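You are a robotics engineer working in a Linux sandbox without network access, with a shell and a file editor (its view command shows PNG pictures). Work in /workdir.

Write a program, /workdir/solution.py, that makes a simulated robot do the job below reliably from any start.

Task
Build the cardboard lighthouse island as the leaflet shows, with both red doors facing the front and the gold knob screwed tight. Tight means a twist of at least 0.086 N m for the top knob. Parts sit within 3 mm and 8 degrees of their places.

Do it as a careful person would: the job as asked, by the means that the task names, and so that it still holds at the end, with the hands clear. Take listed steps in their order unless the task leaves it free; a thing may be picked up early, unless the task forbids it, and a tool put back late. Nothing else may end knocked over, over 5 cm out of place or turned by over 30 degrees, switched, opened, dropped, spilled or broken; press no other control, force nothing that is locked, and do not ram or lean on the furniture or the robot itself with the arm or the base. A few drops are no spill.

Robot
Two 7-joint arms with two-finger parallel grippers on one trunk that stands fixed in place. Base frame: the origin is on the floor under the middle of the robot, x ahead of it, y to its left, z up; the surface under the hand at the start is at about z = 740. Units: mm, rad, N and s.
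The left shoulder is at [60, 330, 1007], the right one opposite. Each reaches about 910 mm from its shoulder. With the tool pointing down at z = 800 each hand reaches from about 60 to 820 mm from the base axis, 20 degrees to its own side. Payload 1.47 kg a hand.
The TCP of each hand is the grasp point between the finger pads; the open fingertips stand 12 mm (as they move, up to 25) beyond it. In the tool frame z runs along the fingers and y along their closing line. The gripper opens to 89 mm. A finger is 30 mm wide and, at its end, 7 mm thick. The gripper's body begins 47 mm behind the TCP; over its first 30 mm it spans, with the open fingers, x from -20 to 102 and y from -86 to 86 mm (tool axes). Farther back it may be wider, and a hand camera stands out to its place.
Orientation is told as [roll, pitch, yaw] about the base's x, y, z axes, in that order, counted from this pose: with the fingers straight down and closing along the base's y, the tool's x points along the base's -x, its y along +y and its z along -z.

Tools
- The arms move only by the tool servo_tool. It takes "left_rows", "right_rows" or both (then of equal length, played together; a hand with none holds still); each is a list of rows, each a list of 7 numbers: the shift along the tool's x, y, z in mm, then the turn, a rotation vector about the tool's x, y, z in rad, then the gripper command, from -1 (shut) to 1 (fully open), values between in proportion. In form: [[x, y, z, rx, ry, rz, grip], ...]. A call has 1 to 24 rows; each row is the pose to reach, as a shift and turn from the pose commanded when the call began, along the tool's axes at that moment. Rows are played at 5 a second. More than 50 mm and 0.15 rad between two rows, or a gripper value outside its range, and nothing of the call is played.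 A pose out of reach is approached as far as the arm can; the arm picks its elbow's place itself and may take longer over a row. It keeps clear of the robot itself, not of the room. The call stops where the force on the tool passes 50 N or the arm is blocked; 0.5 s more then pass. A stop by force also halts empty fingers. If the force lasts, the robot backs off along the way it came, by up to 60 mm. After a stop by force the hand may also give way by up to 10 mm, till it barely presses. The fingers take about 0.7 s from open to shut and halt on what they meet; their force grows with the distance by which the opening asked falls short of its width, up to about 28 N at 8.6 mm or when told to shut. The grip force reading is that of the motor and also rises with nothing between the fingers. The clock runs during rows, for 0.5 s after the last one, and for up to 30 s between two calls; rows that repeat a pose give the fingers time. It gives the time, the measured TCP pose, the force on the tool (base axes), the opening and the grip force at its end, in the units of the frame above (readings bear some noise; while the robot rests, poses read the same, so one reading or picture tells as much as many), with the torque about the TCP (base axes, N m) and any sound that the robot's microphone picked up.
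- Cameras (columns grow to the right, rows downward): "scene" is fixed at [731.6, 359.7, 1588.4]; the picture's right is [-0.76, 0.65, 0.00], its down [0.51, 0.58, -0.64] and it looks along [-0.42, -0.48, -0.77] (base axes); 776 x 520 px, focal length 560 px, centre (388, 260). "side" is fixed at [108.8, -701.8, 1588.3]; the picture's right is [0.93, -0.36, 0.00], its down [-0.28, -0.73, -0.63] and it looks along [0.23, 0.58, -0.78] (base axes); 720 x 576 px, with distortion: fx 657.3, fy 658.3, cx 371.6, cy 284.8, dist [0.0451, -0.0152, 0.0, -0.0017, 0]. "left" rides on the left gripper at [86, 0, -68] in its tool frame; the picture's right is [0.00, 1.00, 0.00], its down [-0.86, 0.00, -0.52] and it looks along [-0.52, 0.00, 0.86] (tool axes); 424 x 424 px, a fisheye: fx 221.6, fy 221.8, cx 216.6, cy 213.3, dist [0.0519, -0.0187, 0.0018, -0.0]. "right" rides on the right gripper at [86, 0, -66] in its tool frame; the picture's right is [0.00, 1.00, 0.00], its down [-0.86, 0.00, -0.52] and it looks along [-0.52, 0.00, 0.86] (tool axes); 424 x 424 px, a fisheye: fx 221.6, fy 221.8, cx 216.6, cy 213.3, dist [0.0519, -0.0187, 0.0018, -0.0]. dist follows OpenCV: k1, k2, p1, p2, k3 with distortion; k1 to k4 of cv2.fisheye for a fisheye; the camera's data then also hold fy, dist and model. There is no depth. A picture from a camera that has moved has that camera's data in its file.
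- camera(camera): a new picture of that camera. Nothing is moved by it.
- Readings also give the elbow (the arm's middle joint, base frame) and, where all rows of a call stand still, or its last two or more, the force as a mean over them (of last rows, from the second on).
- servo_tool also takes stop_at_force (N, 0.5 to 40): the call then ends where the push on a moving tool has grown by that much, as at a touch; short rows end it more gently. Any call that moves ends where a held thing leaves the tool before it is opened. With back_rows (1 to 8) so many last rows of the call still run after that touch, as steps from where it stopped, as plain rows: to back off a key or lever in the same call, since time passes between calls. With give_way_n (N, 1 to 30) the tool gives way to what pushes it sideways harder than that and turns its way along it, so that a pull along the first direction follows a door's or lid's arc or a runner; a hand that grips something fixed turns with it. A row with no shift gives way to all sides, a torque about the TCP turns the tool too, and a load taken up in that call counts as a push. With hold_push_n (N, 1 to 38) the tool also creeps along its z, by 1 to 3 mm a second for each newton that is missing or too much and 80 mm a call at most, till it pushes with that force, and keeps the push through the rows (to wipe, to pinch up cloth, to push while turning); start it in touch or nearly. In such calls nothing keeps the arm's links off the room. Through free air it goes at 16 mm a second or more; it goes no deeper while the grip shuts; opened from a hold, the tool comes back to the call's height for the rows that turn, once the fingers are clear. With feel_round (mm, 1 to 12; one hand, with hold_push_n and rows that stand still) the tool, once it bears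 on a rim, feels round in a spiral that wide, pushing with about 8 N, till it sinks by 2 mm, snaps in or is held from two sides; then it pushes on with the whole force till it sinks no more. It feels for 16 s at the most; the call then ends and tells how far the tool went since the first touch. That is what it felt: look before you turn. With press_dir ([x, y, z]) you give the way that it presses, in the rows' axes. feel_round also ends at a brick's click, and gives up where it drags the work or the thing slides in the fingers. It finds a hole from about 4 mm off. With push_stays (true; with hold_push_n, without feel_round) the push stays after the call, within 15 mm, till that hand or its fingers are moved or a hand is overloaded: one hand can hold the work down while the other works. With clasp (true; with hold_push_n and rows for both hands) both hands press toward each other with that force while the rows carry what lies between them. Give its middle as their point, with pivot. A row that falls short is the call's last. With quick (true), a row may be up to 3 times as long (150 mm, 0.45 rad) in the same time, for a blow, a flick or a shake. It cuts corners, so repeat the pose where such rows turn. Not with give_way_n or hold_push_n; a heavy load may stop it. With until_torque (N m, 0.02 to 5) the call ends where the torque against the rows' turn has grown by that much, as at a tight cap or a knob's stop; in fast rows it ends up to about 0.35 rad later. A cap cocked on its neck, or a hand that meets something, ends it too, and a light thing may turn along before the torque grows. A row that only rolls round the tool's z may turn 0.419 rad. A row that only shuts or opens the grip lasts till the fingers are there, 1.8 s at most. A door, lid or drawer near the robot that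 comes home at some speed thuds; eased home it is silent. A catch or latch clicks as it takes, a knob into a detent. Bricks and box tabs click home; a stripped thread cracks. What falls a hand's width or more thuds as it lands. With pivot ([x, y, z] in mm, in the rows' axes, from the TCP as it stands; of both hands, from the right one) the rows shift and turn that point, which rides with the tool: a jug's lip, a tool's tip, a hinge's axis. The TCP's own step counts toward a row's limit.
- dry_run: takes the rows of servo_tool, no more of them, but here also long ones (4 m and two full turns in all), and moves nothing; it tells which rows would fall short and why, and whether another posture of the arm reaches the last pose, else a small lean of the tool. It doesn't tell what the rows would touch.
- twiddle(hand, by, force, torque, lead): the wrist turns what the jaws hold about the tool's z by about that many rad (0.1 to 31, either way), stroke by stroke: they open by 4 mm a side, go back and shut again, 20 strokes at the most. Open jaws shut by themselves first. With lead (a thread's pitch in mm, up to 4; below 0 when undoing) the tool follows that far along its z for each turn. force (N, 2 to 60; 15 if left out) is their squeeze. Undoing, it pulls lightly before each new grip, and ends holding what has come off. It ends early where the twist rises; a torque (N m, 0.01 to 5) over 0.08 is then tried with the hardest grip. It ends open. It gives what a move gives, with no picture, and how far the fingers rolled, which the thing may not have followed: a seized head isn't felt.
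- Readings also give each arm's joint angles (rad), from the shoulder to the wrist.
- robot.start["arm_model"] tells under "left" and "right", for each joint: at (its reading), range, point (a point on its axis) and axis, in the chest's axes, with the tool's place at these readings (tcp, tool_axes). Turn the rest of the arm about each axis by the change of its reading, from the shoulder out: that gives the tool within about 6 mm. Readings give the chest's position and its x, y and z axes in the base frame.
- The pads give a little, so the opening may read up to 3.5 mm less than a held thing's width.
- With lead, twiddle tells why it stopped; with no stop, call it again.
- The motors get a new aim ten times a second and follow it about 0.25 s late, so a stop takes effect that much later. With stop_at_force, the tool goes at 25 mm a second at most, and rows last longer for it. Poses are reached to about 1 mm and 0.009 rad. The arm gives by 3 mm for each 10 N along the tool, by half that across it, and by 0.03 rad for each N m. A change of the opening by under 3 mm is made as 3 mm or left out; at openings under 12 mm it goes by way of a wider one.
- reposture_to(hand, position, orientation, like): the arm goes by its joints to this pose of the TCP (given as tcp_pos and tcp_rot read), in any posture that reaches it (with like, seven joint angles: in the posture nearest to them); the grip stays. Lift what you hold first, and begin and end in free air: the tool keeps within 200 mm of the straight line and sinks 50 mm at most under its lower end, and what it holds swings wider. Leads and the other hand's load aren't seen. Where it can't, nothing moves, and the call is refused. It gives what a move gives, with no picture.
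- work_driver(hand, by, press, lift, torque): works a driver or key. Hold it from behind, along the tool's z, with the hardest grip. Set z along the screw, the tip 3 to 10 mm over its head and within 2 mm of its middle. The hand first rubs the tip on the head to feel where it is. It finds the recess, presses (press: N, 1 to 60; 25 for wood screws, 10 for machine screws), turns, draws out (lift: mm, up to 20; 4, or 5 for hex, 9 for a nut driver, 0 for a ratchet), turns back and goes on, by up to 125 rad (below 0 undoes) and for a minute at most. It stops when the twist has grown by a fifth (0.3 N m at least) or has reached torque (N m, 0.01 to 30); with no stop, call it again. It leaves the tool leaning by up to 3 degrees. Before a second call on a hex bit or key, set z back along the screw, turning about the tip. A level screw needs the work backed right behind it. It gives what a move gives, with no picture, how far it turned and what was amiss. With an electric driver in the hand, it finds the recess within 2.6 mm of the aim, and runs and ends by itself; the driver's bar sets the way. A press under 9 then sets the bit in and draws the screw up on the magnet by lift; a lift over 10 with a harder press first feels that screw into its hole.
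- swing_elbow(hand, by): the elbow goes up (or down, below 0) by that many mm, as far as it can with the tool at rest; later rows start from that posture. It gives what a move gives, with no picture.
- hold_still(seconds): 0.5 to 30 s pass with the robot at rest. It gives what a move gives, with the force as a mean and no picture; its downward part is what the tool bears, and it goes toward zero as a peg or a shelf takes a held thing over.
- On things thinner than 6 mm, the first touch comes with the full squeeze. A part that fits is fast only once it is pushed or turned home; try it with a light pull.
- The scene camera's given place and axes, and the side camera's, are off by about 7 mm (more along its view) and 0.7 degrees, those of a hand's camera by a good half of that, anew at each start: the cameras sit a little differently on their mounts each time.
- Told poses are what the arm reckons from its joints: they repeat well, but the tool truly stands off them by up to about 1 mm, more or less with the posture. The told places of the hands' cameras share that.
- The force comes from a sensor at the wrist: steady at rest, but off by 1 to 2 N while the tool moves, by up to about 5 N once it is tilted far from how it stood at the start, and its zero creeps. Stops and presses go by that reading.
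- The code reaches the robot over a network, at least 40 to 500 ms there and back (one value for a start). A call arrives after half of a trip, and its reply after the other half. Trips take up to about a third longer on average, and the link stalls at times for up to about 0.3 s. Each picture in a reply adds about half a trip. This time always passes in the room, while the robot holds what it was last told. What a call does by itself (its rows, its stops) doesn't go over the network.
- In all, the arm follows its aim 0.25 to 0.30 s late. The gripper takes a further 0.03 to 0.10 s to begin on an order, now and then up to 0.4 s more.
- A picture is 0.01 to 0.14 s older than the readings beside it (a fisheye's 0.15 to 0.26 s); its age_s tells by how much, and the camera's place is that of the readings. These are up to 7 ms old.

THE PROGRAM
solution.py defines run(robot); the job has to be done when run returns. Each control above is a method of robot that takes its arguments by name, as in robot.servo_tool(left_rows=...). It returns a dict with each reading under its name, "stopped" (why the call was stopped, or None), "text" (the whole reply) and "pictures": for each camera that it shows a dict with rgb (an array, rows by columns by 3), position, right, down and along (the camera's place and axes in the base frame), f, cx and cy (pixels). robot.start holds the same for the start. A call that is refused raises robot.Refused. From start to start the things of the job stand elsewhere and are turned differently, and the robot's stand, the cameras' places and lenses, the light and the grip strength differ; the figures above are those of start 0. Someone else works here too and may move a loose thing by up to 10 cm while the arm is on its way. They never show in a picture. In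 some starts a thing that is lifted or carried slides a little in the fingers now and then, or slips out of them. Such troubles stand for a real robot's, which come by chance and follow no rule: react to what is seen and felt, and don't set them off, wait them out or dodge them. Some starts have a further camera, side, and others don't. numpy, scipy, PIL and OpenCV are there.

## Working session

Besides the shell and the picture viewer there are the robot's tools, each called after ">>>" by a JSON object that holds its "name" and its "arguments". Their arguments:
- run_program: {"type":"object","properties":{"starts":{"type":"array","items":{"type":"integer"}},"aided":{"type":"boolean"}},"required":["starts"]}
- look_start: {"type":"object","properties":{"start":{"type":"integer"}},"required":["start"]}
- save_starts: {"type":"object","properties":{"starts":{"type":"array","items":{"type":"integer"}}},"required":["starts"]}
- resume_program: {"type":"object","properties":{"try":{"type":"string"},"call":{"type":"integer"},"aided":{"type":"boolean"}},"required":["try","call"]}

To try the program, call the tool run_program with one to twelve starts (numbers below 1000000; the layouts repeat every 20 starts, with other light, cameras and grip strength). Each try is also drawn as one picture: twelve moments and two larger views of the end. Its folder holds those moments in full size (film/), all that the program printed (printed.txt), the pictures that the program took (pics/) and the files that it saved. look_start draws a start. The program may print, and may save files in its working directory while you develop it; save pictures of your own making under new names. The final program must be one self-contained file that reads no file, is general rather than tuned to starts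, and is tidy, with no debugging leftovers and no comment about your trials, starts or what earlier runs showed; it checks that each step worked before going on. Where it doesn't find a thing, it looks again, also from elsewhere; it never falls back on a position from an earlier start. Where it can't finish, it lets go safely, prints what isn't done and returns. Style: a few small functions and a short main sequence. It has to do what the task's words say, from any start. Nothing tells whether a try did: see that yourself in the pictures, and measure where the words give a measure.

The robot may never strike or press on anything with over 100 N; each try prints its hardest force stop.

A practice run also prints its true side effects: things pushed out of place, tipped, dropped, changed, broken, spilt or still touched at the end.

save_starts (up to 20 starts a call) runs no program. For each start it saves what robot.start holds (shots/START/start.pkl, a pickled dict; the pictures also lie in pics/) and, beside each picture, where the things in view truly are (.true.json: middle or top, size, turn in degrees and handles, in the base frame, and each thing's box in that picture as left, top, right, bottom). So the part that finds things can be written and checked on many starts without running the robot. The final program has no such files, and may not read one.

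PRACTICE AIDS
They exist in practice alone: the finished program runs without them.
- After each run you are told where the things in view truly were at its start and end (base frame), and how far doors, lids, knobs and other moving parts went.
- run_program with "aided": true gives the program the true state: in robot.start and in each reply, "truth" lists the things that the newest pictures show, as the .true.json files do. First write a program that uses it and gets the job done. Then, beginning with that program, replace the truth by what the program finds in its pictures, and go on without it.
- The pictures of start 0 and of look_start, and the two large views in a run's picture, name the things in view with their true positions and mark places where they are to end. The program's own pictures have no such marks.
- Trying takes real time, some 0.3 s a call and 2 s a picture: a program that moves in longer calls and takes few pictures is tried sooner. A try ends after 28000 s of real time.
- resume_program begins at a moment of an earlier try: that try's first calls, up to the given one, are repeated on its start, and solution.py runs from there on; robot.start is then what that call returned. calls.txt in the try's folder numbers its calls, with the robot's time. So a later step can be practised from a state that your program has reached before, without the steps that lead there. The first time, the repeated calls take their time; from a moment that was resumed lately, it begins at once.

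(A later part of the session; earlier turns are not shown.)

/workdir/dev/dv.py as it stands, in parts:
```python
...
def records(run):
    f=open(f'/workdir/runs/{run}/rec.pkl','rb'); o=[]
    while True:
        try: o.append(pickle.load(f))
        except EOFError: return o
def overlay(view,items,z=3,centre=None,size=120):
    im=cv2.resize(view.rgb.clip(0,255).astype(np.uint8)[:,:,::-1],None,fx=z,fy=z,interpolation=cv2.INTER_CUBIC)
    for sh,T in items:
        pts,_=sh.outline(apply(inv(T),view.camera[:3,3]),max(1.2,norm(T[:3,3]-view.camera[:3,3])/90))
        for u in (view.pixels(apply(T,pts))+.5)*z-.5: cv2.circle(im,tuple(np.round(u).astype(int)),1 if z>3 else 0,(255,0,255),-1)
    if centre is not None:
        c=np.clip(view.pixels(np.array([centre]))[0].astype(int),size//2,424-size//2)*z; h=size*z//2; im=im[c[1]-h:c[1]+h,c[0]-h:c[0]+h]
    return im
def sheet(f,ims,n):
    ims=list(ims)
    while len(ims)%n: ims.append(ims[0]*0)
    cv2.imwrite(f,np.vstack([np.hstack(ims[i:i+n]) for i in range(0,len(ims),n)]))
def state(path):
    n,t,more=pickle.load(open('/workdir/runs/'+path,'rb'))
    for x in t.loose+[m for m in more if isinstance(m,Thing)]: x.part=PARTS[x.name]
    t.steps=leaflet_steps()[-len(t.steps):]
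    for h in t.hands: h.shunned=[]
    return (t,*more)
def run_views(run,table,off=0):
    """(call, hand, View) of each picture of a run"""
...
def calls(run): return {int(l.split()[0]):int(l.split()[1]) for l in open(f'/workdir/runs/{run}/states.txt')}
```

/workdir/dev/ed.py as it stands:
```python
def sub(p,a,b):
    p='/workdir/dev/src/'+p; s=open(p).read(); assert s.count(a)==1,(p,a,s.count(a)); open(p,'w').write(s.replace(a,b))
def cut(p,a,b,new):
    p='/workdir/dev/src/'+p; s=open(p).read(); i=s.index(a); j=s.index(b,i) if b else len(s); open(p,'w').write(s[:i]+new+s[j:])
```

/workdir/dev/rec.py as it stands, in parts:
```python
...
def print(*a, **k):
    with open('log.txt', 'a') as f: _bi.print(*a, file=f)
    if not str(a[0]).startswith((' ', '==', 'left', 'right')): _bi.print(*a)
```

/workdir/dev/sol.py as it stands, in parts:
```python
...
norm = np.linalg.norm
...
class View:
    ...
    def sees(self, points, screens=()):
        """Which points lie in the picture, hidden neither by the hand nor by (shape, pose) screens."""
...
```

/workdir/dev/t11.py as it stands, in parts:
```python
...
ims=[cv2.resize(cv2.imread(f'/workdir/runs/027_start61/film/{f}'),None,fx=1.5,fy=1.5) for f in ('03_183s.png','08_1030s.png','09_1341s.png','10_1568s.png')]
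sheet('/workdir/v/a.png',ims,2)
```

View /workdir/start0/pics/000_side.png

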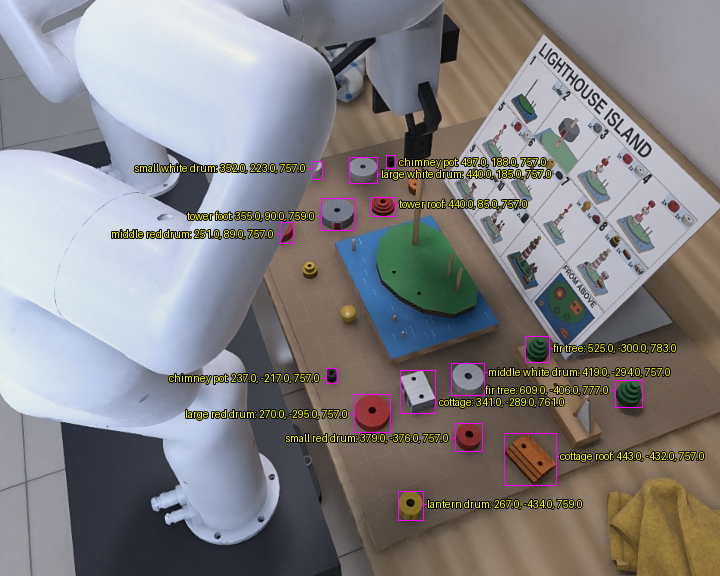

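```bash
cd /workdir; for s in 62 63 64 67 68 71 74 77; do echo "#### $s"; n=$(grep -n "^==" runs/027_start$s/log.txt | tail -1 | cut -d: -f1); tail -n +$n runs/027_start$s/log.txt | grep -v "board 0\|seated 0.0\|again" | cut -c1-170 | head -14; done; cd dev; python3 - <<'E'
from dv import *
ims=[]
for s in (62,63,64,67,68,71,74,77):
    f=sorted(glob.glob(f'/workdir/runs/027_start{s}/film/*.png'))[-1]; im=cv2.imread(f)
    im=cv2.resize(im[60:390,110:600],None,fx=1.3,fy=1.3,interpolation=cv2.INTER_CUBIC); cv2.putText(im,str(s),(5,25),0,1,(0,255,255),2); ims.append(im)
sheet('/workdir/v/a.png',ims,3)
E
```

```text
#### 62
== gold knob 328 761
   plan None left cost 0.3 match 0.59 lean 0 wound 158 [ 0.  0. 38.] [377.2  38.8 761.6] tilt 0
      grip 24.5 24.4 17.8 [0.3, 0.0, 0.2]
   DROP gold knob [ 545.76   54.5  1014.75] board [516.13  -6.94 749.03] None
Trouble with the gold knob: the gold knob slipped out.
Trouble with the gold knob: the gold knob is nowhere to be seen.
Trouble with the gold knob: the gold knob is nowhere to be seen.
Trouble with the gold knob: the gold knob is nowhere to be seen.
Trouble with the gold knob: the gold knob is nowhere to be seen.
Trouble with the gold knob: the gold knob is nowhere to be seen.
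Trouble with the gold knob: the gold knob is nowhere to be seen.
Trouble with the gold knob: the gold knob is nowhere to be seen.
Trouble with the gold knob: the gold knob is nowhere to be seen.
Stopping. Not done: gold knob, buoy, boat, cottage, sail, cottage roof, fir tree, fir tree, chimney pot, chimney pot
#### 63
== gold knob 337 791
      new gold knob 0.59 [ 286.71 -133.    761.45] 0
Trouble with the gold knob: the gold knob is no longer where it was.
   plan None right cost 0.3 match 0.72 lean 0 wound 177 [ 0.  0. 36.] [ 287.  -133.   761.4] tilt 0
      grip 24.5 24.8 18.4 [-0.1, -0.6, -0.3]
   DROP gold knob [ 499.54    6.99 1010.87] board [467.88 -53.32 748.85] None
Trouble with the gold knob: the gold knob slipped out.
      new gold knob 0.80 [449.88   0.1  792.96] 82
Trouble with the gold knob: no grasp reaches the gold knob.
Trouble with the gold knob: no grasp reaches the gold knob.
Trouble with the gold knob: no grasp reaches the gold knob.
Trouble with the gold knob: no grasp reaches the gold knob.
Trouble with the gold knob: no grasp reaches the gold knob.
Trouble with the gold knob: no grasp reaches the gold knob.
#### 64
== tower foot 62 107
   plan None left cost 2.7 match 0.72 lean 0 wound 164 [ 0.  0. 29.] [467.7 207.1 758.7] tilt 0
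      grip 58 55.9 18.2 [0.1, 0.2, -0.2]
   DROP tower foot [ 544.57   56.72 1004.03] board [514.91  -5.   748.74] None
Trouble with the tower foot: the tower foot slipped out.
      new tower foot 0.68 [525.34  90.78 790.8 ] 0
      new fir tree 0.32 [571.58  74.33 796.22] 114
Trouble with the tower foot: no door is seen on the tower foot.
Trouble with the tower foot: no door is seen on the tower foot.
      new fir tree 0.26 [572.7   68.3  797.69] 112
Trouble with the tower foot: no door is seen on the tower foot.
      new fir tree 0.27 [572.19  68.18 798.43] 112
      new fir tree 0.28 [501.54  55.51 801.37] 67
Trouble with the tower foot: no door is seen on the tower foot.
#### 67
== fir tree 446 1069
   plan None right cost 0.9 match 0.56 lean 1 wound 175 [ 0.  0. 48.] [ 538.5 -296.4  780. ] tilt 1
      grip 32 30.8 10.1 [-0.1, 0.3, 0.8]
   DROP fir tree [511.89 -87.52 848.7 ] board [516.07 -51.77 749.01] None
Trouble with the fir tree: the fir tree slipped out.
      new fir tree 0.29 [ 522.59 -124.17  796.51] 55
Trouble with the fir tree: the fir tree is no longer where it was.
      new fir tree 0.28 [ 524.93 -129.46  793.28] 120
Trouble with the fir tree: the fir tree is no longer where it was.
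      new fir tree 0.28 [ 522.52 -123.42  796.98] 55
Trouble with the fir tree: the fir tree is no longer where it was.
      new fir tree 0.25 [ 525.12 -128.74  793.78] 119
      new fir tree 0.31 [500.82 -38.14 813.39] 2
      new fir tree 0.27 [ 523.31 -127.51  799.25] 4
#### 68
== cottage 771 1774
   plan None right cost 0.2 match 0.67 lean 0 wound 317 [ 0. -0. 29.] [ 415.1 -192.6  760.6] tilt 0
      grip 34 33.6 13.2 [0.1, 0.6, 1.1]
   DROP cottage [521.75 -36.47 882.27] board [468.89  -1.9  748.61] None
Trouble with the cottage: the cottage slipped out.
      new cottage 0.36 [494.66 -48.01 797.45] 82
      new sail 0.25 [490.12  -4.63 783.59] 87
      new cottage 0.44 [495.46 -47.88 797.77] 88
Trouble with the cottage: the cottage is no longer where it was.
      new cottage 0.44 [495.91 -48.36 798.11] 90
      new cottage 0.57 [496.11 -47.88 798.44] 88
Trouble with the cottage: the cottage is no longer where it was.
Trouble with the cottage: no door is seen on the cottage.
      new cottage 0.48 [496.37 -48.55 798.37] 90
#### 71
== chimney pot 671 1501
      new chimney pot 0.45 [611.57 106.28 752.16] 90
      new chimney pot 0.48 [611.5  105.54 756.14] 105
Trouble with the chimney pot: no grasp reaches the chimney pot.
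Trouble with the chimney pot: no grasp reaches the chimney pot.
Trouble with the chimney pot: no grasp reaches the chimney pot.
Trouble with the chimney pot: no grasp reaches the chimney pot.
Trouble with the chimney pot: no grasp reaches the chimney pot.
Trouble with the chimney pot: no grasp reaches the chimney pot.
Trouble with the chimney pot: no grasp reaches the chimney pot.
Trouble with the chimney pot: no grasp reaches the chimney pot.
Trouble with the chimney pot: no grasp reaches the chimney pot.
Stopping. Not done: chimney pot
#### 74
== middle red drum 165 366
   plan None left cost 1.2 match 0.81 lean 0 wound 145 [ 0.  0. 28.] [419.4 134.9 756.9] tilt 0
      grip 41 40.8 18.6 [-0.4, -0.1, 0.1]
   DROP middle red drum [ 597.37    5.96 1003.05] board [566.18 -56.14 748.91] None
Trouble with the middle red drum: the middle red drum slipped out.
      new small red drum 0.47 [487.04  95.12 771.93] 93
      new chimney pot 0.45 [ 419.77 -144.67  756.91] 0
Trouble with the middle red drum: the middle red drum is nowhere to be seen.
      new sail 0.48 [650.31  22.86 821.35] 3
Trouble with the middle red drum: the middle red drum is nowhere to be seen.
Trouble with the middle red drum: the middle red drum is nowhere to be seen.
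Trouble with the middle red drum: the middle red drum is nowhere to be seen.
Trouble with the middle red drum: the middle red drum is nowhere to be seen.
      new sail 0.52 [650.91  23.86 816.91] 11
#### 77
== sail 458 1199
   plan None right cost -0.1 match 0.42 lean 3 wound 96 [ 0.  0. 79.] [ 623.9 -324.3  799.1] tilt 3
      grip 6 5.9 27.1 [0.8, -0.7, -1.2]
   DROP sail [455.78 -78.02 881.65] board [514.78  -1.66 749.11] None
Trouble with the sail: the sail slipped out.
      new sail 0.26 [ 447.27 -152.16  753.83] 90
      new sail 0.29 [ 447.85 -169.58  752.99] 88
Trouble with the sail: the sail is no longer where it was.
Trouble with the sail: no grasp reaches the sail.
   plan set_down right cost 11.7 match 0.29 lean 45 wound 139 [-3.  0. 32.] [ 448.2 -170.   753. ] tilt 90
      grip 6 0.0 22.3 [1.8, -0.7, -1.1]
Trouble with the sail: the fingers did not close on the sail.
Trouble with the sail: no grasp reaches the sail.
Trouble with the sail: no grasp reaches the sail.
```

View /workdir/v/a.png

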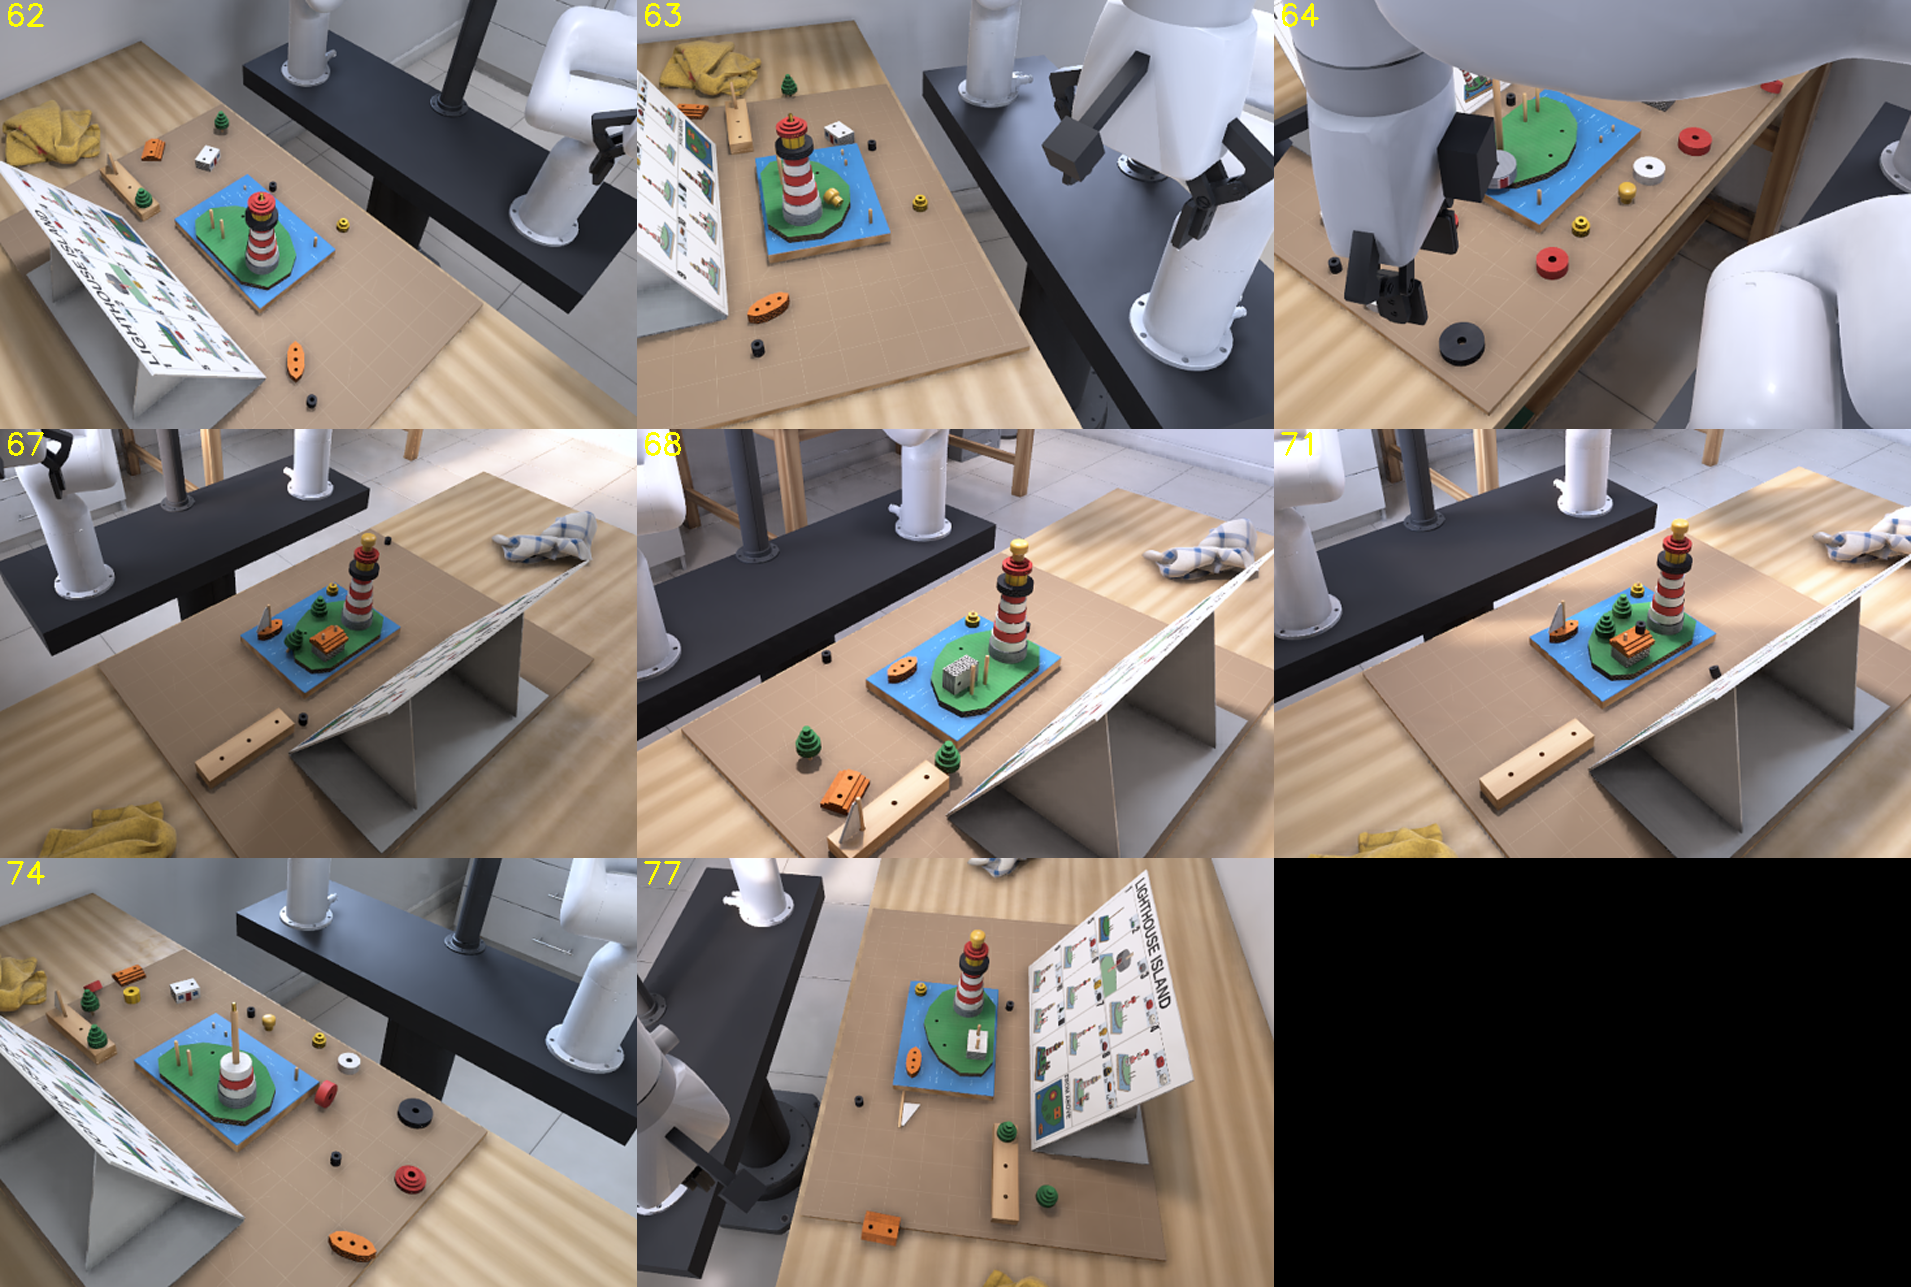

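```bash
cd /workdir; for d in runs/019_* runs/02[0-7]_*; do f=$d/log.txt; [ -f $f ] || f=$d/printed.txt; echo "$d steps $(grep -c '^==' $f) drops $(grep -c DROP $f) slips $(grep -c 'slipped' $f) moved $(grep -c 'no longer where' $f) $(tail -1 $f | cut -c1-50)"; grep -B1 "slipped" $f | grep -v "^--" | paste - - | grep -v DROP | cut -c1-200; done
```

```text
runs/019_start0 steps 0 drops 0 slips 0 moved 0       new chimney pot 0.38 [496.26 187.98 756.96] 
runs/019_start10 steps 0 drops 0 slips 0 moved 0       new chimney pot 0.43 [538.23 148.06 757.11] 
runs/019_start11 steps 0 drops 0 slips 0 moved 0       new gold knob 0.51 [317.12  69.31 761.3 ] 0
runs/019_start12 steps 0 drops 0 slips 0 moved 0       new gold knob 0.61 [ 360.1  -143.79  761.58]
runs/019_start3 steps 0 drops 0 slips 0 moved 0       new gold knob 0.54 [331.68 -44.81 761.6 ] 0
runs/019_start5 steps 0 drops 0 slips 0 moved 0       new lantern drum 0.38 [ 212.85 -404.89  759.
runs/020_start3 steps 15 drops 0 slips 0 moved 8 Stopping: the sail could not be set. Not done: sai
runs/021_start3 steps 3 drops 0 slips 0 moved 1 Trying again: the fir tree cannot be set as it is 
runs/022_start3 steps 4 drops 0 slips 0 moved 0 The lighthouse island is built.
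runs/023_start3 steps 2 drops 0 slips 0 moved 0 The lighthouse island is built.
runs/024_start21 steps 1 drops 0 slips 0 moved 1 Stopping. Not done: tower foot, large white drum, 
runs/024_start24 steps 1 drops 0 slips 0 moved 0 Stopping. Not done: tower foot, large white drum, 
runs/024_start25 steps 1 drops 0 slips 0 moved 0 Stopping. Not done: tower foot, large white drum, 
runs/024_start30 steps 1 drops 0 slips 0 moved 0 Stopping. Not done: tower foot, large white drum, 
runs/024_start31 steps 1 drops 0 slips 0 moved 0 Stopping. Not done: tower foot, large white drum, 
runs/024_start32 steps 20 drops 0 slips 0 moved 0 The lighthouse island is built.
runs/025_start41 steps 10 drops 0 slips 0 moved 1 Stopping. Not done: tower roof, gold knob, buoy, b
runs/025_start44 steps 14 drops 0 slips 0 moved 0 Stopping. Not done: cottage, sail, cottage roof, f
runs/025_start45 steps 20 drops 0 slips 1 moved 0 The lighthouse island is built.
      via rest right [ 0.32 -0.63 -0.67  2.8  -0.27  0.91  0.67] stopped in row 8 (right hand): the held thing left the tool; the commanded pose is now the measured one	Trouble with the fir tree: the 
runs/025_start50 steps 14 drops 0 slips 0 moved 1 Stopping. Not done: cottage, sail, cottage roof, f
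runs/025_start51 steps 20 drops 0 slips 0 moved 1 Stopping. Not done: chimney pot
runs/025_start53 steps 15 drops 0 slips 1 moved 1 Stopping. Not done: sail, cottage roof, fir tree, 
      via rest right [-0.62 -0.36  1.01  2.49  0.39  0.88 -1.44] stopped in row 11 (right hand): the held thing left the tool; the commanded pose is now the measured one	Trouble with the sail: the sai
runs/025_start55 steps 10 drops 0 slips 0 moved 0       stuck at 4.9 > 6.8 meets 13.7 [-0.2   0.09]
runs/025_start56 steps 14 drops 0 slips 0 moved 0 Stopping. Not done: cottage, sail, cottage roof, f
runs/026_start0 steps 0 drops 0 slips 0 moved 0  across [ 446.04  -88.61 1040.  ] 94 True [ 0.59 -
runs/027_start61 steps 20 drops 6 slips 7 moved 0 The lighthouse island is built.
      grip 6 5.5 26.6 [-0.1, 0.1, -0.1]	Trouble with the fir tree: the fir tree slipped out.
runs/027_start62 steps 11 drops 4 slips 4 moved 0 Stopping. Not done: gold knob, buoy, boat, cottage
runs/027_start63 steps 11 drops 3 slips 3 moved 1 Stopping. Not done: gold knob, buoy, boat, cottage
runs/027_start64 steps 1 drops 1 slips 1 moved 0 Stopping. Not done: tower foot, large white drum, 
runs/027_start66 steps 10 drops 3 slips 3 moved 1 Stopping. Not done: tower roof, gold knob, buoy, b
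runs/027_start67 steps 18 drops 2 slips 3 moved 9 Stopping. Not done: fir tree, chimney pot, chimney
      grip 26 25.5 13.7 [0.2, 0.1, 0.5]	Trouble with the boat: the boat slipped out.
runs/027_start68 steps 14 drops 6 slips 6 moved 3 Stopping. Not done: cottage, sail, cottage roof, f
runs/027_start69 steps 20 drops 5 slips 6 moved 1 The lighthouse island is built.
      grip 24.5 24.4 18.1 [0.4, -0.6, -0.3]	Trouble with the gold knob: the gold knob slipped out.
runs/027_start71 steps 20 drops 7 slips 7 moved 0 Stopping. Not done: chimney pot
runs/027_start74 steps 5 drops 2 slips 2 moved 0 Stopping. Not done: middle red drum, small white d
runs/027_start77 steps 15 drops 5 slips 5 moved 2 Stopping. Not done: sail, cottage roof, fir tree, 
runs/027_start78 steps 0 drops 0 slips 0 moved 0    calibration [0.83 0.88 0.92 0.86 0.88 0.86 0.68
```

```bash
cd /workdir/dev; cat > t12.py <<'E'
from dv import *
for run in '025_start45 025_start53 027_start61 027_start67 027_start69'.split():
    R=[r for r in records(run) if not isinstance(r[2],str)]
    for i,(k,kw,rep) in enumerate(R):
        if k=='servo_tool' and 'left the tool' in rep['text']:
            h='left' if 'left_rows' in kw else 'right'
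            print('###',run,i)
            for j in range(i-4,i+1):
                k2,kw2,r2=R[j]
                if k2=='servo_tool': print(j,len(kw2.get(h+'_rows',[])),r2['time_s'],r2[h+'_tcp_pos'],r2[h+'_grip_width'],r2[h+'_gripper_force'],r2['stopped'], 'thud' in r2['text'])
                else: print(j,k2)
E
python3 t12.py; cd ..; grep -B4 -A6 "fir tree slipped" runs/027_start61/log.txt | cut -c1-200;  grep -B4 -A6 "boat slipped" runs/027_start67/log.txt | cut -c1-200;  grep -B4 -A12 "knob slipped" runs/027_start69/log.txt | cut -c1-200; grep -h " held " runs/02[4-7]*/log.txt | awk '{gsub(/[\[\]]/," "); if ($3*$3+$4*$4+$5*$5>6 || $6*$6+$7*$7+$8*$8>9) print}' | head -40
```

```text
### 025_start45 517
513 4 1304.9 [332.4, -491.1, 806.4] 15.7 0.1 None False
514 5 1306.9 [332.5, -492.4, 781.6] 15.7 0.0 None False
515 2 1308.3 [332.5, -492.4, 781.6] 5.9 27.1 None False
516 5 1310.2 [333.3, -492.5, 805.8] 5.9 26.6 None False
517 22 1313.1 [332.8, -389.1, 872.1] 0.0 22.8 stopped in row 8 (right hand): the held thing left the tool; the commanded pose is now the measured one False
### 025_start53 338
334 4 900.8 [575.4, -408.6, 860.1] 15.6 0.1 None False
335 5 902.8 [574.8, -409.3, 833.1] 15.6 0.1 None False
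336 2 904.1 [574.8, -409.3, 833.2] 6.1 21.9 None False
337 5 905.9 [574.5, -409.0, 857.4] 6.1 22.2 None False
338 12 908.7 [405.0, -180.5, 882.6] 0.0 18.9 stopped in row 11 (right hand): the held thing left the tool; the commanded pose is now the measured one False
### 027_start61 94
90 5 204.0 [636.4, 225.8, 798.2] 63.3 0.2 None False
91 4 205.8 [636.0, 226.5, 776.6] 63.3 0.0 None False
92 2 207.0 [635.9, 226.5, 776.7] 52.8 18.7 None False
93 4 208.5 [636.3, 225.7, 800.2] 52.8 18.6 None False
94 11 210.4 [641.1, 110.5, 907.0] 48.8 0.1 stopped in row 6 (left hand): the held thing left the tool; the commanded pose is now the measured one False
### 027_start61 696
692 4 1609.0 [611.9, -272.2, 816.0] 15.6 0.0 None False
693 5 1611.0 [611.6, -271.3, 789.9] 15.6 0.0 None False
694 2 1612.2 [611.6, -271.3, 789.9] 5.5 26.6 None False
695 5 1613.9 [611.7, -271.4, 814.4] 5.5 27.2 None False
696 17 1616.9 [444.7, -138.8, 973.1] 0.0 22.4 stopped in row 10 (right hand): the held thing left the tool; the commanded pose is now the measured one True
### 027_start67 360
356 4 871.9 [619.5, 140.4, 776.2] 36.4 0.2 None False
357 2 873.1 [619.5, 140.4, 776.3] 25.5 13.7 None False
358 4 874.6 [620.0, 140.2, 800.5] 25.5 13.4 None False
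359 22 880.0 [484.6, -88.1, 870.6] 25.5 13.3 None False
360 6 882.0 [459.4, -131.0, 828.6] 21.3 0.2 stopped in row 6 (left hand): the held thing left the tool; the commanded pose is now the measured one False
### 027_start69 363
359 4 771.0 [320.5, -154.7, 809.5] 34.3 0.0 None False
360 4 772.8 [320.8, -154.4, 787.1] 34.3 0.0 None False
361 2 774.2 [320.8, -154.3, 787.2] 24.4 18.1 None False
362 5 775.9 [321.0, -154.2, 811.3] 24.4 18.6 None False
363 13 778.7 [484.1, -93.7, 1013.2] 20.5 0.0 stopped in row 11 (right hand): the held thing left the tool; the commanded pose is now the measured one True
      again fir tree 0.43>0.43 [0.8  0.1  1.14]
   plan None right cost 1.0 match 0.43 lean 15 wound 166 [ 2.  0. 44.] [ 799.8 -429.7  780.1] tilt 1
      grip 32 30.8 11.9 [0.1, 0.0, -0.2]
   DROP fir tree [ 636.72 -203.23  855.34] board [ 615.98 -100.85  748.95] None
Trouble with the fir tree: the fir tree slipped out.
      new fir tree 0.57 [ 639.97 -256.27  763.53] 114
      board 0.71 n 1777 [0.4  0.84 0.02] [-1.82  2.87  3.84]
      seated 0.01 [-0.11 -0.09 -0.55] [ 0.35 -0.97 -0.03]
      again fir tree 0.57>0.51 [-0.32 -0.33  0.39]
   plan hand_over right cost 0.1 match 0.51 lean 6 wound 158 [ 2.  0. 14.] [ 639.7 -256.6  763.9] tilt 114
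      grip 6 5.5 26.6 [-0.1, 0.1, -0.1]
Trouble with the fir tree: the fir tree slipped out.
      again chimney pot 0.58>0.72 [ 0.26  0.24 -0.  ]
      new fir tree 0.61 [ 449.05 -132.41  763.79] 114
      board 0.70 n 1207 [-0.38 -0.82  0.07] [0.24 2.34 0.75]
      seated 0.01 [-0.   -0.05 -0.02] [-0.59  0.37  0.01]
      again chimney pot 0.72>0.67 [-0.13 -0.29  0.  ]
      again fir tree 0.61>0.62 [-0.3  -0.28  0.12]
== boat 350 858
      again boat 0.75>0.79 [-0.04 -1.26  0.  ]
   plan None left cost 0.2 match 0.79 lean 0 wound 279 [ 0.  0. 27.] [619.3 139.3 757. ] tilt 0
      grip 26 25.5 13.7 [0.2, 0.1, 0.5]
Trouble with the boat: the boat slipped out.
      again fir tree 0.75>0.78 [ 0.57  0.37 -0.13]
      again cottage 0.71>0.68 [ 0.45 -0.85  0.  ]
      new boat 0.68 [ 459.68 -130.86  777.03] 0
      board 0.80 n 816 [0.07 0.28 0.75] [ 0.56 -2.62 -0.39]
      seated 0.81 [ 0.63 -0.03  0.  ] [-0.15 -1.15 -0.06]
== cottage 373 914
== gold knob 352 758
      again gold knob 0.67>0.67 [ 0.77 -0.02 -0.  ]
   plan None right cost 0.3 match 0.67 lean 0 wound 185 [ 0.  0. 38.] [ 320.2 -155.1  761.4] tilt 0
      grip 24.5 24.4 18.1 [0.4, -0.6, -0.3]
Trouble with the gold knob: the gold knob slipped out.
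      again boat 0.73>0.79 [-0.83  0.04 -0.  ]
      again chimney pot 0.82>0.58 [ 0.08 -0.96  0.  ]
      again chimney pot 0.55>0.70 [ 0.21 -0.54 -0.  ]
      new gold knob 0.72 [ 447.5  -107.36  793.41] 0
      board 0.75 n 1164 [-0.67 -0.07 -1.32] [0.62 1.88 4.71]
      seated 0.06 [0.01 0.38 2.84] [-0.12 -0.7  -0.07]
      again gold knob 0.72>0.82 [-0.35  0.34 -0.  ]
      new fir tree 0.27 [443.99 -76.17 796.96] 118
Trouble with the gold knob: no grasp reaches the gold knob.
      board 0.73 n 1097 [ 0.49 -0.02 -0.57] [2.17 1.67 0.21]
      seated 0.06 [ 0.3  -0.08  4.13] [ 0.74 -0.25 -0.28]
      again gold knob 0.82>0.81 [0.1  0.17 0.  ]
      held 0.15/0.69  -1.8  1.8 -3.   0.5 -0.2 -0.   58.1
      held 0.55/0.55   1.9  0.3  1.9  0.1  0.4 -0.1  25.6
      held 0.17/0.79  -3.8  0.2 -4.8 -0.3  0.5 -0.2  44.0
      held 0.56/0.57  -1.4  0.8 -2.4  0.3 -0.1 -0.   29.1
      held 0.45/0.45  -0.7 -0.4  0.9  0.2  3.2 -0.   32.5
      held 0.39/0.47   2.5 -0.2  2.7 -0.   0.5 -0.5  33.3
      held 0.60/0.61  -0.3  0.4 -0.2  0.6 -3.3  0.   15.1
      held 0.27/0.42   -0.2  -0.   -0.3  -0.8 -11.   -0.1  40.5
   DROP large white drum  640.76 110.63 907.37  board   615.24 -104.11  748.95  stopped in row 6 (left hand): the held thing left the tool; the commanded pose is now the measured one
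      held 0.19/0.42  -1.1  0.2 -2.  -0.1 13.2  0.   36.5
      held 0.33/0.52    0.2  -0.   -0.8   0.2 -11.9  -0.   42.0
      held 0.50/0.57   -1.5   0.9  -0.7   0.2 -13.9  -0.2  23.2
      held 0.49/0.51   0.2 -0.1  0.3 -0.5 -4.8 -0.   22.8
      held 0.65/0.65  -0.2  0.  -0.2 -0.2 -4.   0.   51.1
      held 0.50/0.51  -1.6  0.3 -2.7 -0.3 -1.2  0.   35.6
      held 0.27/0.34  -0.2  1.5  0.1 -0.2  6.8  0.   50.4
      held 0.18/0.26   3.6 -0.7  3.2 -0.9  9.7  0.4  50.4
      held 0.60/0.63  -0.8 -0.1  0.3  0.7 -6.1  0.   24.4
```

```bash
cd /workdir/dev; cat >> dv.py <<'E'
def last_state(run):
    c=calls(run); k=min(c); t,=state(f'{run}/state_{k}.pkl'); return t,c[k]
def drop_call(run,after):
    R=[r for r in records(run) if not isinstance(r[2],str)]; prev=None
    for i in range(after,len(R)):
        k,kw,rep=R[i]
        if k=='servo_tool':
            h='left' if 'left_rows' in kw else 'right'; rows=kw[h+'_rows']
            if rows[-1][-1]>rows[0][-1]+0.1 or 'left the tool' in rep['text']: return i
E
cat > t13.py <<'E'
from dv import *
ims=[]
for s,p in ((63,(450,0,793)),(67,(523,-127,795)),(68,(496,-48,798)),(71,(612,106,756)),(74,(487,95,772)),(77,(448,-165,753))):
    run=f'027_start{s}'; t,n=last_state(run); d=drop_call(run,n); V=[(i,h,v) for i,h,v in run_views(run,t) if i>d]
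    V=[x for x in V if x[2].sees(np.array([p],float),t.screens)[0]][:12]
    V=sorted(V,key=lambda x:norm(x[2].camera[:3,3]-p)); 
    V=[V[0],V[len(V)//3],V[-1]] 
    for i,h,v in V:
        im=overlay(v,[],z=3,centre=np.array(p,float),size=100); cv2.putText(im,f'{s} {i} {norm(v.camera[:3,3]-p):.0f}',(5,20),0,.6,(0,255,255),2); ims.append(im)
sheet('/workdir/v/a.png',ims,6)
E
python3 t13.py; grep -A12 "DROP tower foot" ../runs/027_start64/log.txt | cut -c1-150
```

```text
   DROP tower foot [ 544.57   56.72 1004.03] board [514.91  -5.   748.74] None
Trouble with the tower foot: the tower foot slipped out.
      again tower roof 0.73>0.62 [-0.24  1.23  0.  ]
      again boat 0.79>0.78 [1.47 0.26 0.  ]
      again middle red drum 0.83>0.86 [ 0.83 -0.09  0.  ]
      again buoy 0.69>0.74 [ 0.44 -0.03  0.  ]
      again chimney pot 0.60>0.59 [ 0.51 -0.61  0.  ]
      new tower foot 0.68 [525.34  90.78 790.8 ] 0
      board 0.83 n 756 [ 0.82 -0.    0.26] [-1.07 -3.53 -0.99]
      seated 0.00 [-0.38  0.09 -0.14] [-0.06 -0.43  0.03]
      again tower foot 0.68>0.81 [0.45 0.41 0.  ]
      new fir tree 0.32 [571.58  74.33 796.22] 114
      again tower foot 0.81>0.79 [-0.58 -0.53  0.  ]Traceback (most recent call last):
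  File "/workdir/dev/t13.py", line 4, in <module>
    run=f'027_start{s}'; t,n=last_state(run); d=drop_call(run,n); V=[(i,h,v) for i,h,v in run_views(run,t) if i>d]
                                                                                                              ^^^
TypeError: '>' not supported between instances of 'int' and 'NoneType'
```

View /workdir/v/a.png

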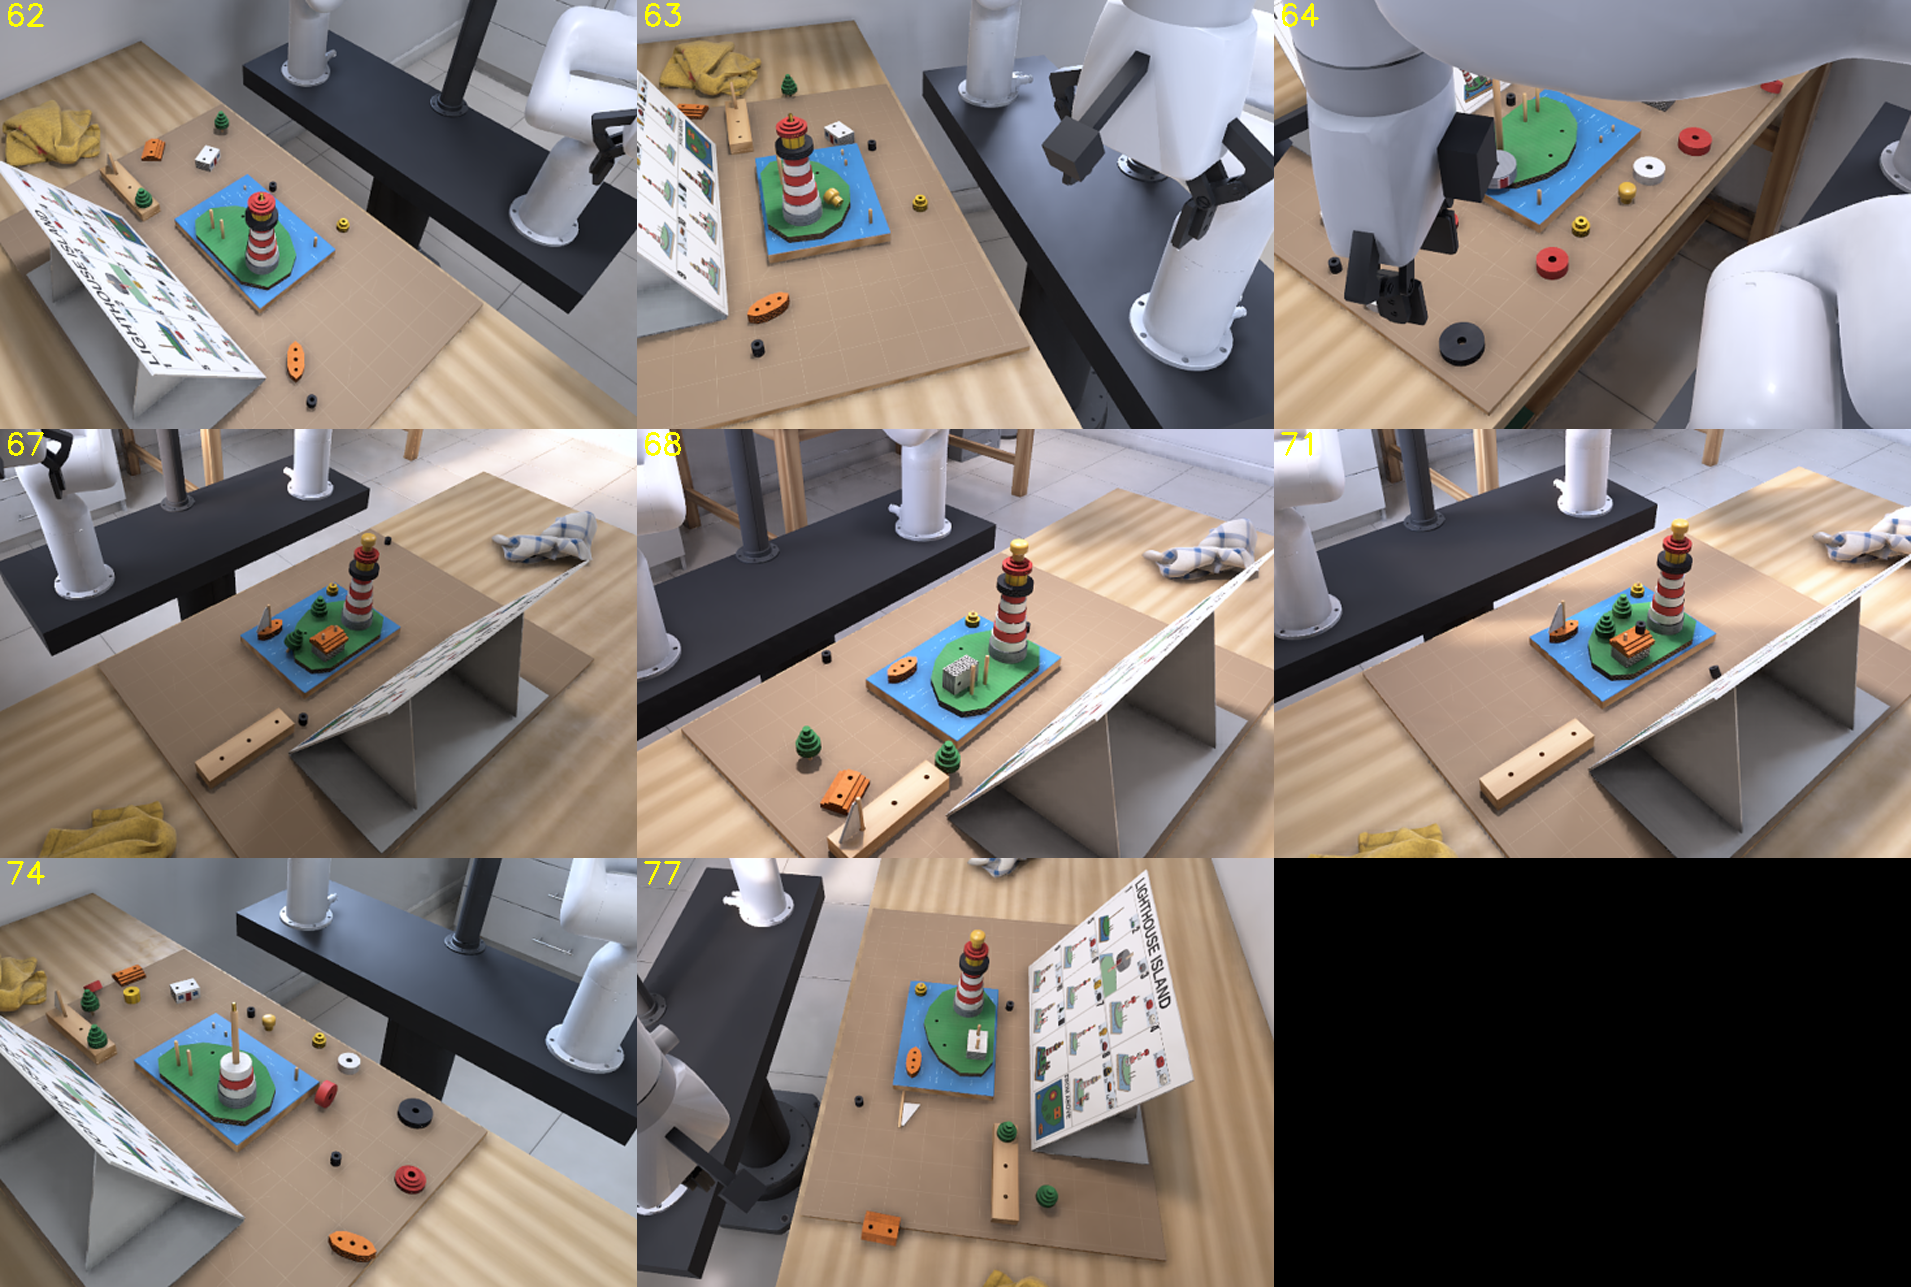

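```bash
cd /workdir/dev; python3 - <<'E'
from ed import *
sub('../dv.py' if False else 'dv.py',"","") if False else None
s=open('dv.py').read()
s=s[:s.index('def drop_call')]+'''def drop_calls(run):
    R=[r for r in records(run) if not isinstance(r[2],str)]; last={}; out=[]
    for i,(k,kw,rep) in enumerate(R):
        if k=='servo_tool':
            h='left' if 'left_rows' in kw else 'right'; rows=kw[h+'_rows']
            if (len(rows)>2 and rows[-1][-1]>last.get(h,9)+0.19 and rows[-1][-1]<last.get(h,9)+0.21 and R[i-1][2].get(h+'_gripper_force',0)>5) or 'left the tool' in rep['text']: out.append(i)
            last[h]=rows[-1][-1]
    return out
'''
open('dv.py','w').write(s)
E
sed -i 's/d=drop_call(run,n)/d=drop_calls(run)[-1]/; s/((63,/((64,(525,91,791)),(63,/' t13.py; sed -i 's/V=\[V\[0\],V\[len(V)\/\/3\],V\[-1\]\]/V=[V[0],V[len(V)\/\/3],V[-1]]/' t13.py; python3 t13.py
```

```text
(no output)
```

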